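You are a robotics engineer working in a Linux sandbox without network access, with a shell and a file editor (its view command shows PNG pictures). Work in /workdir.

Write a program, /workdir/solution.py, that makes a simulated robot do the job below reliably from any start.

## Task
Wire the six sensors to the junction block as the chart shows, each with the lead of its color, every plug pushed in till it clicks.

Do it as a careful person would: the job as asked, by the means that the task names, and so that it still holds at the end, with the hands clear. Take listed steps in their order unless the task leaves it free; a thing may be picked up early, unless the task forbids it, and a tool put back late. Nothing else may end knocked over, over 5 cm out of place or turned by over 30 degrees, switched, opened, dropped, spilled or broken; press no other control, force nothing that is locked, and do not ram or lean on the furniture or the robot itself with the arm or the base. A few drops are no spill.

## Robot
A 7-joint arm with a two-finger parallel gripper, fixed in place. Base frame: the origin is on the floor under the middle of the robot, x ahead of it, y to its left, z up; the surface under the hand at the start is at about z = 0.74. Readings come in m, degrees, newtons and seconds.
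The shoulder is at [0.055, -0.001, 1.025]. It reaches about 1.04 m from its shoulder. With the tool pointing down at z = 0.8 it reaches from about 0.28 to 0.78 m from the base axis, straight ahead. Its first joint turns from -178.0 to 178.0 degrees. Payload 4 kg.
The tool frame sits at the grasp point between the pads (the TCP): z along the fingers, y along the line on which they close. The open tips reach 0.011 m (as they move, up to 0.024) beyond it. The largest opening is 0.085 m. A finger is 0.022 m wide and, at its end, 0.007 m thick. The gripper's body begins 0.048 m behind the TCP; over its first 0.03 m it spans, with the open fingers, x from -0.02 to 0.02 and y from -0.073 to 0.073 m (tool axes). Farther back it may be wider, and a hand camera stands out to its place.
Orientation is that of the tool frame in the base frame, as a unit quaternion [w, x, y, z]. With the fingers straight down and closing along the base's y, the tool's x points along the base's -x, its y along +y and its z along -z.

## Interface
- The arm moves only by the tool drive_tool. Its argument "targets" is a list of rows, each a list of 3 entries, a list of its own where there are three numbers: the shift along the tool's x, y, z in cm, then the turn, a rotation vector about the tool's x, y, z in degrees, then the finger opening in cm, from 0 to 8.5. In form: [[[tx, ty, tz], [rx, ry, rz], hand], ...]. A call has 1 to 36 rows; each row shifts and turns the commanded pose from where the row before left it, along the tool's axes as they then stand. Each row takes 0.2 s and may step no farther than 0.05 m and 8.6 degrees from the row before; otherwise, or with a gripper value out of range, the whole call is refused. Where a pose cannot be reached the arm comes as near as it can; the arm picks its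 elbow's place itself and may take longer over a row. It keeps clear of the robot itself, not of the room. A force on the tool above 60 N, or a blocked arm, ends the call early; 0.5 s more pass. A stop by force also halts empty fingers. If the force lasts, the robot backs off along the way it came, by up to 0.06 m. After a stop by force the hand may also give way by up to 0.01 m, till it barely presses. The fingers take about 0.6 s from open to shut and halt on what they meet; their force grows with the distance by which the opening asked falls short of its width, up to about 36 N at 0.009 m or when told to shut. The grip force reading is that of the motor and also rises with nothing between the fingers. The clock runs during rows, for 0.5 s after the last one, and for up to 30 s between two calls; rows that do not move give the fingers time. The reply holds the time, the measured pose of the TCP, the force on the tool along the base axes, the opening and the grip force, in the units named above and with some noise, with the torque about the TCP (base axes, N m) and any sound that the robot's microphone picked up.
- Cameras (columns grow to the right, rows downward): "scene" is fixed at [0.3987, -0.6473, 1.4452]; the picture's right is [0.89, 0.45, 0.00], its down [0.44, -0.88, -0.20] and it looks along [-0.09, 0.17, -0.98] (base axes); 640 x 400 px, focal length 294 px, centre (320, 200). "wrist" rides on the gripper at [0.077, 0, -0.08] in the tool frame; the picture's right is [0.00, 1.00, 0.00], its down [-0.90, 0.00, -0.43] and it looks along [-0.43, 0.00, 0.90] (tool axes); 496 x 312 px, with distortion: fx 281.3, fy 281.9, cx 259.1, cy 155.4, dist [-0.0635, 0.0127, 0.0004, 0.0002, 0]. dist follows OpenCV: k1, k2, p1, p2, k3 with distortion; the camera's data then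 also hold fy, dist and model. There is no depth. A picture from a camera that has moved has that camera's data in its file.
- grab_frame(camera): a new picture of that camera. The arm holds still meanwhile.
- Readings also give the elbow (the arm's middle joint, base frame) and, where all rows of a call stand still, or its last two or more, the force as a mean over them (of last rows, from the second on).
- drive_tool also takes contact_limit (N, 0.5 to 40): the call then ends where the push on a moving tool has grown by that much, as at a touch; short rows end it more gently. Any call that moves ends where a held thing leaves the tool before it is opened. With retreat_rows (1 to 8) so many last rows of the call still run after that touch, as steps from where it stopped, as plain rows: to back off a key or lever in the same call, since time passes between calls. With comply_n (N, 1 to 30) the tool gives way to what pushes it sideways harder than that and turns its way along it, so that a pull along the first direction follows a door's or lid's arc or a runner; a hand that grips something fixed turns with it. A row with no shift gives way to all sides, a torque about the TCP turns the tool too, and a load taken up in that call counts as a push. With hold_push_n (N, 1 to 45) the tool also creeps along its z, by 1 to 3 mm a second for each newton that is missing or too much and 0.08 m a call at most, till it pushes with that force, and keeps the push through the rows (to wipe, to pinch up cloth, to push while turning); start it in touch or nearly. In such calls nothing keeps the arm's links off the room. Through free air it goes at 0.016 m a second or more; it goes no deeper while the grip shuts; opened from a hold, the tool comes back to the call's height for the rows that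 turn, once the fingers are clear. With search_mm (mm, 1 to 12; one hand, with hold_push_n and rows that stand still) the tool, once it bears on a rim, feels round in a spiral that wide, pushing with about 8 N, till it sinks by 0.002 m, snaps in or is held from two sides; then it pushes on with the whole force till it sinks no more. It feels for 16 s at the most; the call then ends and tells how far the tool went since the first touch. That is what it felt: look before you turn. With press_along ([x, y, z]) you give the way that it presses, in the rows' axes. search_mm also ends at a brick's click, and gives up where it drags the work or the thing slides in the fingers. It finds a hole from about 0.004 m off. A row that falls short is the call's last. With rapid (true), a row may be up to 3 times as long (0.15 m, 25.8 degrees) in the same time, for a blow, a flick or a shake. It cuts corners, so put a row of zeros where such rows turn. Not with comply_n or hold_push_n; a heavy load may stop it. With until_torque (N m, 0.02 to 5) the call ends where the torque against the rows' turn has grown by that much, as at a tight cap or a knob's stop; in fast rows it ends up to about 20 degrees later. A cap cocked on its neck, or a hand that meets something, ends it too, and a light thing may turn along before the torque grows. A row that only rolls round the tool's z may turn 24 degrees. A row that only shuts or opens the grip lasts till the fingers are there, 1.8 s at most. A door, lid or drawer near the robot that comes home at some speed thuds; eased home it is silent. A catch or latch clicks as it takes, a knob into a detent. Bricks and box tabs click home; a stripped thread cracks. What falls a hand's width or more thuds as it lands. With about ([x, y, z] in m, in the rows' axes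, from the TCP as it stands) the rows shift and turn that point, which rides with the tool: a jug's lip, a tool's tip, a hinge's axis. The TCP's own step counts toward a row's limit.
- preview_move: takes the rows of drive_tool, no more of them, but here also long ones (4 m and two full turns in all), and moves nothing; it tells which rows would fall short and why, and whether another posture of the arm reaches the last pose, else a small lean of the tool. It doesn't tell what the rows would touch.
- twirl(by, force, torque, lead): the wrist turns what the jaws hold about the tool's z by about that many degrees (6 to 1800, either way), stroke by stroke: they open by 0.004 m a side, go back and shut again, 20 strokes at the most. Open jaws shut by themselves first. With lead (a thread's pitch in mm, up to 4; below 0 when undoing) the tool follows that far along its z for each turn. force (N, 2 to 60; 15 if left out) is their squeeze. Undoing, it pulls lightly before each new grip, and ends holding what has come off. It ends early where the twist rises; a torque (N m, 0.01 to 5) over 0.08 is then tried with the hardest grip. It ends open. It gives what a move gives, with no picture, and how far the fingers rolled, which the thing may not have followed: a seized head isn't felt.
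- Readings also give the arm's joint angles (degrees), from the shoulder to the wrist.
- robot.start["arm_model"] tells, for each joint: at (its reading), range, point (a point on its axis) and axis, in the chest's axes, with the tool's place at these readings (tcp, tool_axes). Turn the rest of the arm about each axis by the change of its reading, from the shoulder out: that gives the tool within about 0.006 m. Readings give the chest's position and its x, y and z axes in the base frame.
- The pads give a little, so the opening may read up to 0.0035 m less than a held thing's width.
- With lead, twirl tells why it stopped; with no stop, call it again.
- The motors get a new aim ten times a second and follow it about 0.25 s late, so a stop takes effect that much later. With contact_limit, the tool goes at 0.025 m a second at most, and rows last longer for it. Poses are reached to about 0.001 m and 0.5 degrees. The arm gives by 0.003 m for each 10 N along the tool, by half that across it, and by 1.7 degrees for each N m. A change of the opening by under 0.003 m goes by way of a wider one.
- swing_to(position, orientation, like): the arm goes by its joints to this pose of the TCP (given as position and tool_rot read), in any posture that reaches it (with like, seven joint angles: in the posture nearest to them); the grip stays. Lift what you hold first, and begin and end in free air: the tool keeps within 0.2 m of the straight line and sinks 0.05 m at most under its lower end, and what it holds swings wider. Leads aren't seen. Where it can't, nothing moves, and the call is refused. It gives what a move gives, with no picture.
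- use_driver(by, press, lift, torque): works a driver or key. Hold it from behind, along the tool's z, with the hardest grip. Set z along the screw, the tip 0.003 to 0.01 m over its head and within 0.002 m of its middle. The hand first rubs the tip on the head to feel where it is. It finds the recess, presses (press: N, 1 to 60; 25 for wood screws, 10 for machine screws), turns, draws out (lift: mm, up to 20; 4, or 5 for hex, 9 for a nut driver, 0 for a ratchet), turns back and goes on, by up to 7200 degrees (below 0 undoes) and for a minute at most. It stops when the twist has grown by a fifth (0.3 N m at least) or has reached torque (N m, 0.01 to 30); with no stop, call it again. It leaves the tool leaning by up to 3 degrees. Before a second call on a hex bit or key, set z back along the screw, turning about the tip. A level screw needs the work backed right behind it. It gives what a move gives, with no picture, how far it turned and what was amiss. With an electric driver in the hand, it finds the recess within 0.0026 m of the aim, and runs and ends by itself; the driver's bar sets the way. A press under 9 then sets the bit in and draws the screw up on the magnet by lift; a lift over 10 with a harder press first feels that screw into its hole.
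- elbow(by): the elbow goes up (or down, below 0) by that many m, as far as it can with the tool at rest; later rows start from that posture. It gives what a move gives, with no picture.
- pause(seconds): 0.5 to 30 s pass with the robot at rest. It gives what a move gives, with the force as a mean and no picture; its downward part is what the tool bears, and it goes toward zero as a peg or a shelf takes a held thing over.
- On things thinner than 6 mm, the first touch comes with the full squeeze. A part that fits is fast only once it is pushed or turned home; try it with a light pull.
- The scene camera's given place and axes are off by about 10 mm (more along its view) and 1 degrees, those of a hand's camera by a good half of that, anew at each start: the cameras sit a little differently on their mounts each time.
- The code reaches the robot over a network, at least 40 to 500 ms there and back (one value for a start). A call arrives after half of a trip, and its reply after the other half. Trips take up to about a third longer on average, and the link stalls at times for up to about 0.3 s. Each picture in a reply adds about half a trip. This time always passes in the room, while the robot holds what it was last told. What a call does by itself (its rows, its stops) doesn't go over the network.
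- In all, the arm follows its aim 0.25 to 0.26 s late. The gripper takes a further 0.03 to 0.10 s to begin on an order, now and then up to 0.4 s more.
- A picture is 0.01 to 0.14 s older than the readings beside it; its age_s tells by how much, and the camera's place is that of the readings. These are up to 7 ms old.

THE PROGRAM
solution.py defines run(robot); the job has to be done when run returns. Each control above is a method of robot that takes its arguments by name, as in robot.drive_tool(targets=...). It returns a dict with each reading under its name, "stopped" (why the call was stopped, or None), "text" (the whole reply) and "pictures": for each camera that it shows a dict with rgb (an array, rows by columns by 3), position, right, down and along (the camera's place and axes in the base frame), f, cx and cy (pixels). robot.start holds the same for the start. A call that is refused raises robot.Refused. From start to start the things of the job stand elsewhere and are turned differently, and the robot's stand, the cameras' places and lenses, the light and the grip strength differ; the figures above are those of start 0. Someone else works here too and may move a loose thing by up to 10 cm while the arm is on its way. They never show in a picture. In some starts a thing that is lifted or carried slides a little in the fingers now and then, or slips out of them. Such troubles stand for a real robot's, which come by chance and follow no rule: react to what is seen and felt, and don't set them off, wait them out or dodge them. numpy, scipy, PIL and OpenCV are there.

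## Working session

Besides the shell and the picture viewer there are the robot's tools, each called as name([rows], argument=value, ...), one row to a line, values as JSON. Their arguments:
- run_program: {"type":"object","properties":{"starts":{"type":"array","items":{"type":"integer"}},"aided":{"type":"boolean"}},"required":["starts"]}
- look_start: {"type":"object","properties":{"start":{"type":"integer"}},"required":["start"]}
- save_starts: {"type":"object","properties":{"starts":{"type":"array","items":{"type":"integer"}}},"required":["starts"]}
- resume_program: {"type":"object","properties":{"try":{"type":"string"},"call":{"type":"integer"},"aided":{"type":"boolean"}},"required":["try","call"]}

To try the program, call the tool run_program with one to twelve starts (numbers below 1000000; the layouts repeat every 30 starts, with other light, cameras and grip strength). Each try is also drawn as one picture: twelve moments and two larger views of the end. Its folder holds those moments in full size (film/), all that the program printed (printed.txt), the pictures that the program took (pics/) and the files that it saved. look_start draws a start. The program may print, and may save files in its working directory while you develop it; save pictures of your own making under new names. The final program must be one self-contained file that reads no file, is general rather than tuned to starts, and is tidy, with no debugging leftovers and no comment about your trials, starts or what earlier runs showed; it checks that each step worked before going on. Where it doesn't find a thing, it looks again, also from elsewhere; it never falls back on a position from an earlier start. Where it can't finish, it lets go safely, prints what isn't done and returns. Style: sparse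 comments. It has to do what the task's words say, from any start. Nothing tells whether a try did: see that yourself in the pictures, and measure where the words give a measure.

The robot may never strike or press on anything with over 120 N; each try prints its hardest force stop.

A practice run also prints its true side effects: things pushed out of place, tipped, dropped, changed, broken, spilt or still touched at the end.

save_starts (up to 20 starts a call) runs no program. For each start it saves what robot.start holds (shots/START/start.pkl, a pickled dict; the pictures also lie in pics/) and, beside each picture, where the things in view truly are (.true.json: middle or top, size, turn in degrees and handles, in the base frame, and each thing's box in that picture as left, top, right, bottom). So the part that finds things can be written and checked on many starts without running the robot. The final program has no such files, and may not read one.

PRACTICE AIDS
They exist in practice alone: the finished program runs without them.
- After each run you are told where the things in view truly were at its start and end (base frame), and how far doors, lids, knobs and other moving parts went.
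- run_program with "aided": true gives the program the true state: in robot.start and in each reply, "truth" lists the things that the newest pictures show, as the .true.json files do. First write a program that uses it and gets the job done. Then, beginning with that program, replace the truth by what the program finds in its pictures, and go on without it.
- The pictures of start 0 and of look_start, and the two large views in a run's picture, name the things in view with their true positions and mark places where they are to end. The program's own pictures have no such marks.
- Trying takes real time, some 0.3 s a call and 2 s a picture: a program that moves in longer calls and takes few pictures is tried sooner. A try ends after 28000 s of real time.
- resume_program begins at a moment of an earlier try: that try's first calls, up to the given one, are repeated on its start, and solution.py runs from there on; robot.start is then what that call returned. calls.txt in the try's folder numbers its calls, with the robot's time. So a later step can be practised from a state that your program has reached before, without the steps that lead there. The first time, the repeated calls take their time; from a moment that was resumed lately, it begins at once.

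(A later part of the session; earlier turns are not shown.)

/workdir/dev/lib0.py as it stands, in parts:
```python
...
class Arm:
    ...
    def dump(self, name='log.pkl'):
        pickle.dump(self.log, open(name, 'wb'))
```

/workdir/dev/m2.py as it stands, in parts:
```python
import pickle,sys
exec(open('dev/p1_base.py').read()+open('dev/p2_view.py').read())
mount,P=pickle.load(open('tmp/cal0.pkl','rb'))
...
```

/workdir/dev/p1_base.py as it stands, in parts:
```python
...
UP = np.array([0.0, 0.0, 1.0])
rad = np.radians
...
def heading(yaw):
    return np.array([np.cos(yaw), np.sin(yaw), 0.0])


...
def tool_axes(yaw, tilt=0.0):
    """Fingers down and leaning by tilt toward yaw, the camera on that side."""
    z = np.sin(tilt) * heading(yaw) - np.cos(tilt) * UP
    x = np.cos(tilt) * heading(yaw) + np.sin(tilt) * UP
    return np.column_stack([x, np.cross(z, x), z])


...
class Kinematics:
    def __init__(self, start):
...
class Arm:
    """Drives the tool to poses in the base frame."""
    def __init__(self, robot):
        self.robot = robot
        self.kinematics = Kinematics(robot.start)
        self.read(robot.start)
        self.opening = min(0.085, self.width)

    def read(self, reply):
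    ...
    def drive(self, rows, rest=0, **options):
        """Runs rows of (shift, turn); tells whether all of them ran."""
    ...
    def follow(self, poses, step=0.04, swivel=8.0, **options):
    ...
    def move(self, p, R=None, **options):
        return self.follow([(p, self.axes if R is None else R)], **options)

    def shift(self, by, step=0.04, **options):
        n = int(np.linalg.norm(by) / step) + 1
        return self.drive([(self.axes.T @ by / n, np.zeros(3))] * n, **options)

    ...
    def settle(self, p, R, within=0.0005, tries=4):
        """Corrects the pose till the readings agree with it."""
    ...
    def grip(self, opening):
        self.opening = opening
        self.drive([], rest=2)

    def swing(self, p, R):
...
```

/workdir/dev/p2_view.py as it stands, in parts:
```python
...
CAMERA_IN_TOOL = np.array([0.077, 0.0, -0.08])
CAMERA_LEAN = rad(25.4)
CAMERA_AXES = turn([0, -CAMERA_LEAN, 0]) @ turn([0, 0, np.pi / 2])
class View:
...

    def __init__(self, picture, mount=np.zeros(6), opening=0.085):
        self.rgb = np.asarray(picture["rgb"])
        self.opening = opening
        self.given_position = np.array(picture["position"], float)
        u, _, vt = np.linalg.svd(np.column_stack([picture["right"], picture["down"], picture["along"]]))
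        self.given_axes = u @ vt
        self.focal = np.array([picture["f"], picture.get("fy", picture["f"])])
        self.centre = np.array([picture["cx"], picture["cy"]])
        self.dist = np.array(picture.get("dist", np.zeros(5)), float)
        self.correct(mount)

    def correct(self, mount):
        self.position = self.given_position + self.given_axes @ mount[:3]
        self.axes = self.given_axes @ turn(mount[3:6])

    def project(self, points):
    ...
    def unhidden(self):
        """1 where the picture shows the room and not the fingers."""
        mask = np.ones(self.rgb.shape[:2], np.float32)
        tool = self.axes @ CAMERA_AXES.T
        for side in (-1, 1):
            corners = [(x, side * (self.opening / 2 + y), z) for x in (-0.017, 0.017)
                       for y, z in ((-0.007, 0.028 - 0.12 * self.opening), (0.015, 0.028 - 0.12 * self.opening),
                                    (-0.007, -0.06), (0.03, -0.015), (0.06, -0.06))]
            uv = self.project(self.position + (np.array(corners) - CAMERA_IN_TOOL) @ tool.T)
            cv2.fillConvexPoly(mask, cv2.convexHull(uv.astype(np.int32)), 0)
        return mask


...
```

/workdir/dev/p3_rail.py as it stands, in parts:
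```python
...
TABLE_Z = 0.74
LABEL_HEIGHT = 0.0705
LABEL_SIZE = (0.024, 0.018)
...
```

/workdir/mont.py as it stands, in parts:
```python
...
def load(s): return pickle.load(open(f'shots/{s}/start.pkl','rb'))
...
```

```bash
cd /workdir; python3 - <<'E'
s=open('dev/p2_view.py').read()
s=s.replace('''    def __init__(self, picture, mount=np.zeros(6), opening=0.085):''','''    def __init__(self, picture, tcp, mount, opening):''')
s=s.replace('''        self.given_position = np.array(picture["position"], float)
''','')
s=s.replace('''        self.given_axes = u @ vt
''','''        self.given_axes = u @ vt
        self.tcp, self.tool = np.array(tcp, float), self.given_axes @ CAMERA_AXES.T
''')
s=s.replace("self.position = self.given_position + self.given_axes @ mount[:3]","self.position = self.tcp + self.tool @ (CAMERA_IN_TOOL + mount[:3])")
s=s.replace('''        tool = self.axes @ CAMERA_AXES.T
''','')
s=s.replace("uv = self.project(self.position + (np.array(corners) - CAMERA_IN_TOOL) @ tool.T)","uv = self.project(self.tcp + np.array(corners) @ self.tool.T)")
s=s.replace("CAMERA_LEAN = rad(25.4)","CAMERA_LEAN = rad(25.45)")
open('dev/p2_view.py','w').write(s)
s=open('dev/p3_rail.py').read().replace("LABEL_HEIGHT = 0.0705","LABEL_HEIGHT = 0.072")
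open('dev/p3_rail.py','w').write(s)
E
cat > dev/e6.py <<'E'
import pickle
def run(robot):
    a = Arm(robot)
    log=[]
    yaw=rad(-45); d=heading(yaw); u=np.cross(d,UP); M=np.array([u,d,UP])
    X2=np.array([0.3146,-0.357,0.780])-0.04*u
    O=X2-0.09*u
    def W(uu,v,z): return np.r_[(O+uu*u+v*d)[:2],0.74+z]
    def snap(tag,c='scene'):
        r=robot.grab_frame(camera=c); log.append((tag,c,a.reply,r))
        print(tag,a.reply['time_s'],'tcp',(M@(a.position-W(0,0,0))).round(3),[((M@(np.array(t['centre'])-W(0,0,0))).round(3).tolist(),t['yaw']+135,t['tilt']) for t in r['truth'] if t['name']=='yellow plug'])
    a.move(np.array([*a.position[:2],1.1]))
    py=rad(-58); B=np.array([0.2,-0.544,0.7475])-0.0035*heading(py)
    a.swing(B+0.15*UP,tool_axes(py)); a.opening=0.028
    a.move(B+0.04*UP,tool_axes(py)); a.settle(B+0.019*UP,tool_axes(py)); h=a.position[2]-0.7475
    a.grip(0)
    R=tool_axes(yaw)
    a.move(B+0.1*UP); a.move(W(0.28,-0.1,0.12),R,step=0.02); snap('a')
    a.move(W(0.1,-0.08,0.06),R,step=0.02); snap('b')
    a.move(W(-0.05,-0.08,0.06),R,step=0.02); snap('c')
    a.move(W(-0.25,-0.08,0.06),R,step=0.02); snap('d')
    robot.pause(seconds=5); snap('d+5')
    robot.pause(seconds=20); snap('d+25')
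    a.move(W(-0.25,-0.03,0.06),R,step=0.02); snap('e')
    a.move(W(-0.05,-0.03,0.06),R,step=0.02); snap('f')
    a.move(W(-0.0,-0.06,0.55),tool_axes(yaw,rad(20)),step=0.02); snap('g')
    robot.pause(seconds=5); snap('g+5')
    a.move(W(-0.0,-0.06,0.3),R,step=0.02); snap('h')
    a.move(W(-0.0,-0.06,0.06),R,step=0.02); snap('i')
    pickle.dump(log,open('log.pkl','wb'))
E
cat dev/p1_base.py dev/p2_view.py dev/e6.py > solution.py
```

```text
(no output)
```

run_program(starts=[0], aided=true)

```text
start 0: the program ran to its end; ended at 75 s after 33 calls; force stops 1, the hardest at 68 N; side effects: cw yellow lead is still touched; picture: runs/009_start0/film.png
truly, at the start (base frame, m): yellow lead middle [0.111, -0.444, 0.743]; yellow plug middle [0.2, -0.544, 0.747], turned -148.0 degrees; yellow plug middle [0.162, -0.568, 0.747], turned -148.0 degrees; green lead middle [0.76, 0.114, 0.743]; green plug middle [0.882, 0.057, 0.747], turned -125.0 degrees; green plug middle [0.856, 0.02, 0.747], turned -125.0 degrees; orange lead middle [0.079, -0.726, 0.743]; orange plug middle [0.196, -0.791, 0.747], turned -128.0 degrees; orange plug middle [0.168, -0.826, 0.747], turned -128.0 degrees; blue lead middle [0.661, -0.066, 0.743]; blue plug middle [0.747, -0.162, 0.747], turned -138.0 degrees; blue plug middle [0.714, -0.192, 0.747], turned -138.0 degrees; red lead middle [0.714, 0.06, 0.743]; red plug middle [0.83, -0.008, 0.747], turned -130.0 degrees; red plug middle [0.801, -0.043, 0.747], turned -130.0 degrees; white lead middle [0.109, -0.542, 0.743]
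truly, at the end (base frame, m): yellow lead middle [0.301, -0.159, 0.764]; yellow plug middle [0.396, -0.247, 0.772], turned -151.0 degrees; yellow plug middle [0.328, -0.298, 0.748], turned 130.0 degrees; green lead middle [0.76, 0.114, 0.743]; green plug middle [0.882, 0.057, 0.747], turned -125.0 degrees; green plug middle [0.856, 0.02, 0.747], turned -125.0 degrees; orange lead middle [0.079, -0.726, 0.743]; orange plug middle [0.196, -0.791, 0.747], turned -128.0 degrees; orange plug middle [0.168, -0.826, 0.747], turned -128.0 degrees; blue lead middle [0.661, -0.066, 0.743]; blue plug middle [0.747, -0.162, 0.747], turned -138.0 degrees; blue plug middle [0.714, -0.192, 0.747], turned -138.0 degrees; red lead middle [0.714, 0.06, 0.743]; red plug middle [0.83, -0.008, 0.747], turned -130.0 degrees; red plug middle [0.801, -0.043, 0.747], turned -130.0 degrees; white lead middle [0.107, -0.546, 0.743]
a 18.0 tcp [ 0.278 -0.101  0.122] [([0.278, -0.097, 0.104], 0.0, 90), ([0.372, 0.031, 0.008], -6.0, 90)]
b 20.7 tcp [ 0.1   -0.078  0.06 ] [([0.101, -0.074, 0.042], 0.0, 90), ([0.369, 0.044, 0.008], -32.0, 90)]
c 23.1 tcp [-0.049 -0.08   0.058] [([-0.049, -0.077, 0.04], 0.0, 90), ([0.217, -0.046, 0.008], -44.0, 90)]
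d 26.0 tcp [-0.25 -0.08  0.06] [([-0.249, -0.076, 0.041], 0.0, 90), ([0.037, -0.085, 0.008], 311.0, 90)]
d+5 26.0 tcp [-0.25 -0.08  0.06] [([-0.249, -0.076, 0.042], 0.0, 90), ([0.037, -0.085, 0.007], 311.0, 90)]
d+25 26.0 tcp [-0.25 -0.08  0.06] [([-0.249, -0.076, 0.042], 0.0, 90), ([0.037, -0.085, 0.007], 311.0, 90)]
e 53.7 tcp [-0.25  -0.033  0.06 ] [([-0.25, -0.029, 0.042], 0.0, 90), ([0.04, -0.081, 0.007], 302.0, 90)]
f 56.8 tcp [-0.074 -0.094  0.066] [([-0.084, -0.066, 0.021], 17.0, 52), ([0.045, -0.042, 0.008], -15.0, 90)]
g 62.5 tcp [-0.    -0.062  0.553] [([-0.004, -0.015, 0.527], 6.0, 82), ([0.014, -0.102, 0.117], 191.0, 1)]
g+5 62.5 tcp [-0.    -0.062  0.553] [([-0.004, -0.015, 0.527], 6.0, 82), ([0.021, -0.079, 0.116], 191.0, 6)]
h 71.5 tcp [-0.002 -0.059  0.298] [([-0.008, -0.022, 0.261], -4.0, 67), ([0.012, -0.103, 0.013], 208.0, 72)]
i 74.6 tcp [ 0.001 -0.061  0.06 ] [([-0.005, -0.02, 0.032], -17.0, 83), ([0.079, -0.032, 0.008], 284.0, 90)]
```

```bash
cd /workdir; python3 - <<'E'
import pickle,numpy as np,cv2
L=pickle.load(open('runs/009_start0/log.pkl','rb'))
ims=[]
for tag,c,rep,r in L:
    if tag in('d+5','d+25','g+5'): continue
    im=cv2.resize(r['pictures'][c]['rgb'][0:220,200:560],None,fx=1.6,fy=1.6,interpolation=cv2.INTER_CUBIC); cv2.putText(im,tag,(5,20),0,0.7,(255,0,255),2); ims.append(im)
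    if rep['stopped']: print(tag,rep['text'])
cv2.imwrite('tmp/a.png',np.vstack([np.hstack(ims[i:i+3]) for i in range(0,9,3)])[...,::-1])
E
```

```text
f time_s: 56.8
position: [0.3928, -0.1463, 0.8061]
tool_rot: [-0.089, 0.932, -0.334, -0.105]
contact_force: [-1.8, 2.5, -1.6]
torque: [-0.21, -0.13, -0.02]
width: 0.0035
gripper_force: 34.2
joint angles: [-35.2, 37.4, -6.8, 107.6, -5.1, 48.9, -6.4]
elbow: [0.2656, -0.151, 1.3583]
joints allow a turn about the tool's z of: [230.0, -250.0]
chest position: [-0.0001, -0.0001, 1.0247]
chest axes: [[1.0, -0.0001, 0.0], [0.0001, 1.0, 0.0], [0.0, 0.0, 1.0]]
stops so far: 1, the hardest at 68 N
stopped in row 11: the force on the tool passed its limit at 68 N (the readings are from after the stop); the commanded pose is now the measured one
```

View /workdir/tmp/a.png

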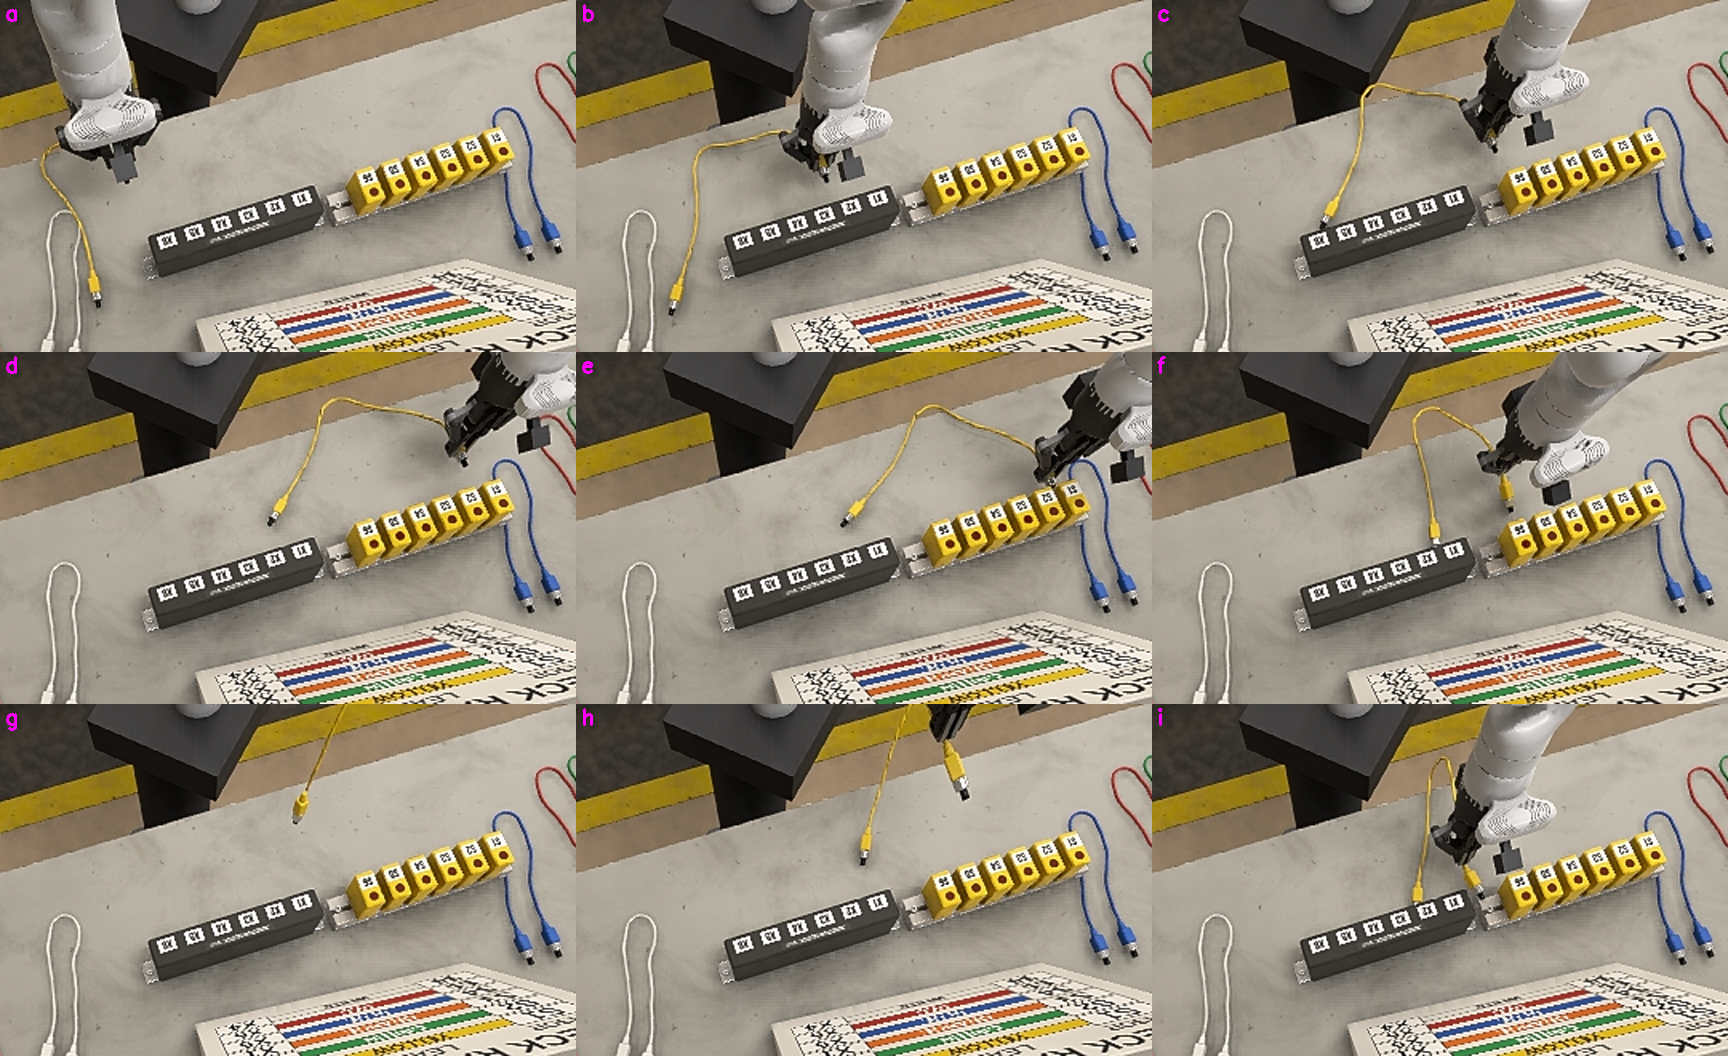

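```bash
cd /workdir; cat > dev/e7.py <<'E'
import pickle
def run(robot):
    a = Arm(robot)
    log=[]
    yaw=rad(-45); d=heading(yaw); u=np.cross(d,UP); M=np.array([u,d,UP])
    X2=np.array([0.3146,-0.357,0.780])-0.04*u
    O=X2-0.09*u; R=tool_axes(yaw)
    def W(uu,v,z): return np.r_[(O+uu*u+v*d)[:2],0.74+z]
    def L(p): return (M@(np.array(p)-W(0,0,0)))
    def snap(tag,name,c='scene'):
        r=robot.grab_frame(camera=c); log.append((tag,c,a.reply,r))
        T=[t for t in r['truth'] if t['name']==name+' plug']
        print(tag,[(L(t['centre']).round(3).tolist(),t['yaw']+135,t['tilt']) for t in T],'F',(M@a.force).round(1))
        return T
    def pick(t,tilt=0):
        py=rad(t['yaw']+90); B=np.array([*t['centre'][:2],0.7475])-0.0035*heading(py); Rg=tool_axes(py,tilt)
        tcp=B-0.0185*Rg[:,2]+0.011*np.sin(tilt)*UP
        a.opening=0.026; a.move(tcp+0.12*UP,Rg); a.move(tcp+0.02*UP,Rg); a.settle(tcp,Rg,0.001); 
        tip=Rg.T@(B+0.033*heading(py)-a.position)
        a.grip(0); a.shift(0.06*UP); return tip
    def insert(S,tip,tilt,off,search):
        Rg=tool_axes(yaw,tilt); T=S-Rg@tip
        def say(t):
            r=a.reply
            print('  ',t,r['time_s'],(M@(a.position-T)*1000).round(1),'F',(M@a.force).round(1),{k:v for k,v in r.items() if k not in robot.start and k not in('mean force','truth') and 'joints' not in k and 'stopped in' not in k} or '',(r['stopped'] or '')[:60])
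        a.follow([(T-0.02*d+0.05*UP,Rg),(T-0.015*d,Rg)],step=0.02)
        a.settle(T-0.004*d+np.array(off)@M/1000,Rg); say('ready')
        if search:
            a.drive([],rest=3,hold_push_n=20,search_mm=6,press_along=(a.axes.T@d).tolist()); say('search')
        else:
            a.shift(0.03*d,step=0.003,contact_limit=20); say('push')
        a.drive([],rest=2); say('rest')
        a.shift(-0.02*d,step=0.002,contact_limit=-(a.force@d)+5); say('pull')
        a.drive([],rest=2); say('rest')
        a.grip(0.024); a.shift(0.08*UP)
    a.move(np.array([*a.position[:2],1.1]))
    a.swing(W(0.3,-0.05,0.3),R)
    T=sorted(snap('0','yellow'),key=lambda t:L(t['centre'])[0])
    tip=pick(T[0])
    a.follow([(W(0.33,-0.08,0.12),R),(W(0.09,-0.07,0.12),R)],step=0.02)
    insert(W(0.09,0,0.04),tip,0,(0,0,0),False)
    T=sorted(snap('1','yellow'),key=lambda t:t['centre'][2])
    tip=pick(T[0])
    a.follow([(W(0.25,-0.08,0.2),R),(W(0.09,-0.08,0.28),R)],step=0.02); snap('2','yellow')
    a.follow([(W(-0.1,-0.08,0.2),R)],step=0.02); snap('3','yellow')
    a.follow([(W(-0.25,-0.07,0.12),R)],step=0.02); snap('4','yellow')
    insert(W(-0.25,0,0.04),tip,0,(2,0,-3),True)
    T=snap('5','yellow'); snap('5','yellow','wrist')
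    T=sorted(snap('0','blue'),key=lambda t:L(t['centre'])[0])
    tip=pick(T[0],rad(15)); Rg=tool_axes(yaw,rad(15))
    a.follow([(W(-0.36,-0.1,0.12),Rg),(W(-0.13,-0.08,0.12),Rg)],step=0.02)
    insert(W(-0.13,0,0.04),tip,rad(15),(2,0,2),False)
    T=sorted(snap('6','blue'),key=lambda t:t['centre'][2])
    tip=pick(T[0])
    a.follow([(W(-0.3,-0.1,0.15),R),(W(-0.1,-0.1,0.2),R)],step=0.02); snap('7','blue')
    a.follow([(W(0.21,-0.07,0.12),R)],step=0.02); snap('8','blue')
    insert(W(0.21,0,0.04),tip,0,(-4,0,3),True)
    a.move(W(0,-0.1,0.4),tool_axes(yaw,rad(20)))
    snap('9','blue'); snap('9','blue','wrist')
    pickle.dump(log,open('log.pkl','wb'))
E
cat dev/p1_base.py dev/p2_view.py dev/e7.py > solution.py
```

```text
(no output)
```

run_program(starts=[0], aided=true)

```text
start 0: the program ran to its end; ended at 144 s after 89 calls; force stops 1, the hardest at 64 N; side effects: none; picture: runs/010_start0/film.png
truly, at the start (base frame, m): yellow lead middle [0.111, -0.444, 0.743]; yellow plug middle [0.2, -0.544, 0.747], turned -148.0 degrees; yellow plug middle [0.162, -0.568, 0.747], turned -148.0 degrees; green lead middle [0.76, 0.114, 0.743]; green plug middle [0.882, 0.057, 0.747], turned -125.0 degrees; green plug middle [0.856, 0.02, 0.747], turned -125.0 degrees; orange lead middle [0.079, -0.726, 0.743]; orange plug middle [0.196, -0.791, 0.747], turned -128.0 degrees; orange plug middle [0.168, -0.826, 0.747], turned -128.0 degrees; blue lead middle [0.661, -0.066, 0.743]; blue plug middle [0.747, -0.162, 0.747], turned -138.0 degrees; blue plug middle [0.714, -0.192, 0.747], turned -138.0 degrees; red lead middle [0.714, 0.06, 0.743]; red plug middle [0.83, -0.008, 0.747], turned -130.0 degrees; red plug middle [0.801, -0.043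, 0.747], turned -130.0 degrees; white lead middle [0.109, -0.542, 0.743]
truly, at the end (base frame, m): yellow lead middle [0.418, -0.07, 0.75]; yellow plug middle [0.57, -0.075, 0.78], turned -135.0 degrees; yellow plug middle [0.397, -0.25, 0.748], turned -179.0 degrees; green lead middle [0.76, 0.114, 0.743]; green plug middle [0.882, 0.057, 0.747], turned -125.0 degrees; green plug middle [0.856, 0.02, 0.747], turned -124.0 degrees; orange lead middle [0.079, -0.726, 0.743]; orange plug middle [0.196, -0.791, 0.747], turned -128.0 degrees; orange plug middle [0.168, -0.826, 0.747], turned -128.0 degrees; blue lead middle [0.306, -0.253, 0.764]; blue plug middle [0.418, -0.086, 0.747], turned 131.0 degrees; blue plug middle [0.245, -0.4, 0.781], turned -136.0 degrees; red lead middle [0.739, 0.048, 0.743]; red plug middle [0.859, -0.007, 0.747], turned -122.0 degrees; red plug middle [0.851, -0.021, 0.747], turned -116.0 degrees; white lead middle [0.108, -0.542, 0.743]
-8.3 -0.1] {'the tool went since the first touch': [0.0115, -0.0034, -0.0025], 'heard': 'snap', 'stops so far': '1, the hardest at 64 N'} stopped in row 3: it sank and bears again, or is held from t
   rest 74.8 [-3.7  3.7 -6.4] F [-0.3 -0.1 -0.1] {'stops so far': '1, the hardest at 64 N'} 
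   pull 76.0 [-3.7  3.5 -6.5] F [ 0.4 -0.4 -0.2] {'stops so far': '1, the hardest at 64 N'} stopped in row 3: the force on the tool changed by as much a
   rest 77.0 [-3.7  3.5 -6.5] F [ 0.4  0.4 -0.2] {'stops so far': '1, the hardest at 64 N'} 
5 [([-0.25, -0.019, 0.04], 0.0, 91), ([0.077, -0.149, 0.008], 276.0, 90)] F [ 0.3 -0.4 -1. ]
5 [([-0.25, -0.019, 0.04], 0.0, 91), ([0.077, -0.148, 0.008], 275.0, 90)] F [ 0.3 -0.4 -1. ]
0 [([-0.314, 0.168, 0.007], -3.0, 90), ([-0.269, 0.166, 0.007], -3.0, 90)] F [ 0.3 -0.4 -1. ]
   ready 98.3 [ 2.3 -4.3  2.5] F [-0.7  0.1 -0.4] {'stops so far': '1, the hardest at 64 N'} 
   push 100.4 [2.6 0.2 2.2] F [ 0.6 -0.8 -1.1] {'stops so far': '1, the hardest at 64 N'} stopped in row 7: the force on the tool changed by as much a
   rest 101.4 [2.1 0.1 2.7] F [ 0.  -2.3 -0.7] {'stops so far': '1, the hardest at 64 N'} 
   pull 104.2 [  2.1 -19.5   2.5] F [0.4 0.4 0.5] {'stops so far': '1, the hardest at 64 N'} 
   rest 105.1 [  2.1 -19.6   2.2] F [-0.4  0.  -0.1] {'stops so far': '1, the hardest at 64 N'} 
6 [([-0.143, -0.026, 0.008], -20.0, 90), ([-0.316, -0.022, 0.007], 49.0, 90)] F [-0.5  0.4  0.5]
7 [([-0.159, -0.065, 0.008], 276.0, 90), ([-0.101, -0.097, 0.182], 0.0, 90)] F [-0.3  0.3 -0.4]
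8 [([-0.056, -0.056, 0.012], 102.0, 73), ([0.212, -0.068, 0.101], 0.0, 90)] F [ 0.8 -0.2  0.1]
   ready 129.0 [-3.8 -3.8  3. ] F [ 0.8 -1.  -0.1] {'stops so far': '1, the hardest at 64 N'} 
   search 135.5 [-0.1 11.2  1.2] F [ 0.  -7.9  0.9] {'the tool went since the first touch': [0.0054, -0.0108, -0.0009], 'heard': 'snap', 'stops so far': '1, the hardest at 64 N'} stopped in row 3: it sank and bears again, or is held from t
   rest 136.5 [-0.  11.1  1.2] F [ 0.2 -0.9 -0.2] {'stops so far': '1, the hardest at 64 N'} 
   pull 137.8 [-0.  11.1  1.2] F [ 0.7  0.3 -0.3] {'stops so far': '1, the hardest at 64 N'} stopped in row 4: the force on the tool changed by as much a
   rest 138.8 [-0.  11.1  1.2] F [-0.2  0.3  0.4] {'stops so far': '1, the hardest at 64 N'} 
9 [([-0.135, -0.119, 0.007], 266.0, 90), ([0.21, -0.019, 0.041], -1.0, 87)] F [-0.1 -0.6  0.2]
9 [([-0.135, -0.119, 0.007], 266.0, 90), ([0.21, -0.019, 0.041], -1.0, 87)] F [-0.1 -0.6  0.2]
```

```bash
cd /workdir && ls dev runs tmp && cat dev/p1_base.py dev/p2_view.py
```

```text
dev:
e1.py
e2.py
e3.py
e4.py
e5.py
e6.py
e7.py
lib0.py
m1.py
m2.py
m3.py
m4.py
m5.py
p1_base.py
p2_view.py
p3_rail.py
show.py
t1.py

runs:
002_start1
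004_start0
005_start0
005_start1
005_start11
005_start15
005_start19
005_start21
005_start22
005_start25
005_start26
005_start28
005_start4
005_start8
006_start0
007_start0
008_start0
009_start0
010_start0

tmp:
a.png
b.png
cal0.pkl
ma.png
mb.png
mc.png
"""Wires six sensors to a junction block as the chart behind them shows."""
import cv2
import numpy as np
from scipy import ndimage
from scipy.optimize import least_squares, linear_sum_assignment
from scipy.spatial.transform import Rotation

UP = np.array([0.0, 0.0, 1.0])
rad = np.radians


class Trouble(Exception):
    """A step that did not work."""


# ---------------------------------------------------------------- geometry

def unit(v):
    v = np.asarray(v, float)
    return v / np.linalg.norm(v)


def heading(yaw):
    return np.array([np.cos(yaw), np.sin(yaw), 0.0])


def bearing(v):
    return float(np.arctan2(v[1], v[0]))


def wrap(angle):
    return (angle + np.pi) % (2 * np.pi) - np.pi


def turn(rotvec):
    return cv2.Rodrigues(np.asarray(rotvec, float))[0]


def rotvec(matrix):
    return Rotation.from_matrix(matrix).as_rotvec()


def tool_axes(yaw, tilt=0.0):
    """Fingers down and leaning by tilt toward yaw, the camera on that side."""
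    z = np.sin(tilt) * heading(yaw) - np.cos(tilt) * UP
    x = np.cos(tilt) * heading(yaw) + np.sin(tilt) * UP
    return np.column_stack([x, np.cross(z, x), z])


# --------------------------------------------------------------------- arm

class Kinematics:
    def __init__(self, start):
        model = start["arm_model"]
        chest = np.array(start["chest position"])
        frame = np.array(start["chest axes"]).T
        self.at = rad(model["at"])
        self.low, self.high = rad(model["range"]).T
        self.points = np.array(model["point"]) @ frame.T + chest
        self.axes = np.array([unit(frame @ a) for a in model["axis"]])
        self.tcp = frame @ model["tcp"] + chest
        self.tool = Rotation.from_matrix(frame @ np.array(model["tool_axes"]).T).as_matrix()

    def forward(self, q):
        R, t = np.eye(3), np.zeros(3)
        points, axes = [], []
        for point, axis, angle in zip(self.points, self.axes, q - self.at):
            points.append(R @ point + t)
            axes.append(R @ axis)
            R = R @ turn(axis * angle)
            t = points[-1] - R @ point
        p = R @ self.tcp + t
        axes = np.array(axes)
        return p, R @ self.tool, np.hstack([np.cross(axes, p - np.array(points)), axes]).T

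    def solve(self, p, R, margin=rad(4)):
        """Joint angles with the elbow up that reach the pose, or None."""
        side = bearing(p - 0.3 * R[:, 2])
        q = np.array([side, 0.7, 0.0, 1.5, 0.0, 0.6, wrap(bearing(R[:, 1]) + np.pi / 2 - side)])
        low, high = self.low + margin, self.high - margin
        low[3] = max(low[3], rad(18))
        weights = np.array([1.0, 1.0, 0.3, 1.0, 0.5, 1.0, 1.0])
        for _ in range(60):
            at, axes, J = self.forward(q)
            error = np.concatenate([p - at, 0.3 * rotvec(R @ axes.T)])
            if np.linalg.norm(error) < 5e-4:
                return q
            J[3:] *= 0.3
            free = weights.copy()
            for _ in range(2):
                step = free * (J.T @ np.linalg.solve((J * free) @ J.T + 1e-4 * np.eye(6), error))
                free[((q <= low) & (step < 0)) | ((q >= high) & (step > 0))] = 0
            q = np.clip(q + step * min(1.0, 0.4 / max(np.abs(step).max(), 1e-9)), low, high)
        return None


class Arm:
    """Drives the tool to poses in the base frame."""

    def __init__(self, robot):
        self.robot = robot
        self.kinematics = Kinematics(robot.start)
        self.read(robot.start)
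        self.opening = min(0.085, self.width)

    def read(self, reply):
        self.reply = reply
        self.position = np.array(reply["position"], float)
        w, x, y, z = reply["tool_rot"]
        self.axes = Rotation.from_quat([x, y, z, w]).as_matrix()
        self.joints = rad(reply["joint angles"])
        self.force = np.array(reply.get("mean force", reply["contact_force"]), float)
        self.width = reply["width"]
        return reply

    def drive(self, rows, rest=0, **options):
        """Runs rows of (shift, turn); tells whether all of them ran."""
        rows = [[(100 * np.asarray(shift)).tolist(), np.degrees(spin).tolist(), 100 * self.opening]
                for shift, spin in list(rows) + [(np.zeros(3), np.zeros(3))] * rest]
        for i in range(0, len(rows), 36):
            reply = self.read(self.robot.drive_tool(targets=rows[i:i + 36], **options))
            if reply["stopped"] or "out of reach" in reply["text"]:
                return False
        return True

    def follow(self, poses, step=0.04, swivel=8.0, **options):
        rows, p0, R0 = [], self.position, self.axes
        for p, R in poses:
            spin = rotvec(R0.T @ R)
            n = int(max(np.linalg.norm(p - p0) / step, np.degrees(np.linalg.norm(spin)) / swivel)) + 1
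            rows += [((R0 @ turn(spin * i / n)).T @ (p - p0) / n, spin / n) for i in range(n)]
            p0, R0 = p, R
        return self.drive(rows, **options)

    def move(self, p, R=None, **options):
        return self.follow([(p, self.axes if R is None else R)], **options)

    def shift(self, by, step=0.04, **options):
        n = int(np.linalg.norm(by) / step) + 1
        return self.drive([(self.axes.T @ by / n, np.zeros(3))] * n, **options)

    def miss(self, p, R):
        return np.linalg.norm(p - self.position), np.degrees(np.linalg.norm(rotvec(R @ self.axes.T)))

    def settle(self, p, R, within=0.0005, tries=4):
        """Corrects the pose till the readings agree with it."""
        for _ in range(tries):
            off, askew = self.miss(p, R)
            if off < within and askew < 0.5:
                break
            self.move(p, R if askew > 0.4 else self.axes, step=0.02, rest=1)
        off, askew = self.miss(p, R)
        return off < 0.003 and askew < 2

    def grip(self, opening):
        self.opening = opening
        self.drive([], rest=2)

    def swing(self, p, R):
        q = self.kinematics.solve(p, R)
        if q is None:
            return False
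        x, y, z, w = Rotation.from_matrix(R).as_quat().tolist()
        try:
            self.read(self.robot.swing_to(position=p.tolist(), orientation=[w, x, y, z], like=np.degrees(q).tolist()))
        except self.robot.Refused:
            return False
        return self.miss(p, R)[0] < 0.01


# ------------------------------------------------------------------ camera

CAMERA_IN_TOOL = np.array([0.077, 0.0, -0.08])
CAMERA_LEAN = rad(25.45)
CAMERA_AXES = turn([0, -CAMERA_LEAN, 0]) @ turn([0, 0, np.pi / 2])


class View:
    """A picture of the hand camera with its pose, set right by the mount's error."""

    def __init__(self, picture, tcp, mount, opening):
        self.rgb = np.asarray(picture["rgb"])
        self.opening = opening
        u, _, vt = np.linalg.svd(np.column_stack([picture["right"], picture["down"], picture["along"]]))
        self.given_axes = u @ vt
        self.tcp, self.tool = np.array(tcp, float), self.given_axes @ CAMERA_AXES.T
        self.focal = np.array([picture["f"], picture.get("fy", picture["f"])])
        self.centre = np.array([picture["cx"], picture["cy"]])
        self.dist = np.array(picture.get("dist", np.zeros(5)), float)
        self.correct(mount)

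    def correct(self, mount):
        self.position = self.tcp + self.tool @ (CAMERA_IN_TOOL + mount[:3])
        self.axes = self.given_axes @ turn(mount[3:6])

    def project(self, points):
        q = (np.asarray(points) - self.position) @ self.axes
        depth = np.maximum(q[..., 2], 1e-3)
        x, y = np.clip(q[..., 0] / depth, -1.6, 1.6), np.clip(q[..., 1] / depth, -1.6, 1.6)
        k1, k2, p1, p2, k3 = self.dist
        r2 = x * x + y * y
        gain = 1 + r2 * (k1 + r2 * (k2 + r2 * k3))
        u = x * gain + 2 * p1 * x * y + p2 * (r2 + 2 * x * x)
        v = y * gain + p1 * (r2 + 2 * y * y) + 2 * p2 * x * y
        return np.stack([u, v], -1) * self.focal + self.centre

    def rays(self, pixels):
        K = np.array([[self.focal[0], 0, self.centre[0]], [0, self.focal[1], self.centre[1]], [0, 0, 1]])
        pixels = np.asarray(pixels, float)
        xy = cv2.undistortPoints(pixels.reshape(-1, 1, 2), K, self.dist).reshape(pixels.shape)
        return np.concatenate([xy, np.ones(xy.shape[:-1] + (1,))], -1) @ self.axes.T

    def on_level(self, pixels, z):
        rays = self.rays(pixels)
        return self.position + rays * (z - self.position[2]) / rays[..., 2:]

    def sample(self, image, points, border=0):
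        uv = self.project(points).astype(np.float32)
        return cv2.remap(image, uv[..., 0], uv[..., 1], cv2.INTER_LINEAR, borderValue=(border,) * 3)

    def unhidden(self):
        """1 where the picture shows the room and not the fingers."""
        mask = np.ones(self.rgb.shape[:2], np.float32)
        for side in (-1, 1):
            corners = [(x, side * (self.opening / 2 + y), z) for x in (-0.017, 0.017)
                       for y, z in ((-0.007, 0.028 - 0.12 * self.opening), (0.015, 0.028 - 0.12 * self.opening),
                                    (-0.007, -0.06), (0.03, -0.015), (0.06, -0.06))]
            uv = self.project(self.tcp + np.array(corners) @ self.tool.T)
            cv2.fillConvexPoly(mask, cv2.convexHull(uv.astype(np.int32)), 0)
        return mask


def grid(centre, across, along, size, step):
    """Points of a plane: columns go along `across`, rows along `along`."""
    a, b = ((np.arange(2 * n + 1) - n) * step for n in np.round(np.array(size) / step / 2).astype(int))
    return centre + a[None, :, None] * across + b[:, None, None] * along


def pose_to_see(point, yaw, tilt, distance, above=rad(8)):
    """The tool pose that has the point a little above the middle of the picture."""
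    R = tool_axes(yaw, tilt)
    lean = CAMERA_LEAN - above
    return point - R @ (CAMERA_IN_TOOL + distance * np.array([-np.sin(lean), 0, np.cos(lean)])), R


def peak(score):
    """Column, row (to a fraction, from the middle) and height of the highest point."""
    i, j = np.unravel_index(np.argmax(score), score.shape)
    place = []
    for line, k in ((score[i], j), (score[:, j], i)):
        shift = 0.0
        if 0 < k < len(line) - 1:
            shift = 0.5 * (line[k + 1] - line[k - 1]) / max(2 * line[k] - line[k - 1] - line[k + 1], 1e-9)
        place.append(k + shift - (len(line) - 1) / 2)
    return place[0], place[1], float(score[i, j])


def correlate(channels, seen, patterns, mask, least=0.6):
    """Normalised correlation of a pattern with the seen part of a picture, at every place."""
    def total(image, kernel):
        return cv2.filter2D(image.astype(np.float32), -1, kernel.astype(np.float32), borderType=cv2.BORDER_CONSTANT)

    count = np.maximum(total(seen, mask), 1.0)
    both = spread = contrast = 0
    for image, pattern in zip(channels, patterns):
        a, b = total(image * seen, mask), total(seen, pattern * mask)
        both = both + total(image * seen, pattern * mask) - a * b / count
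        spread = spread + total(image * image * seen, mask) - a * a / count
        contrast = contrast + total(seen, pattern * pattern * mask) - b * b / count
    score = both / np.sqrt((np.maximum(spread, 0) + 1e-3 * count) * np.maximum(contrast, 1e-3))
    share = count / mask.sum()
    return np.where(share > least, score * share ** 0.25, -1.0)
```

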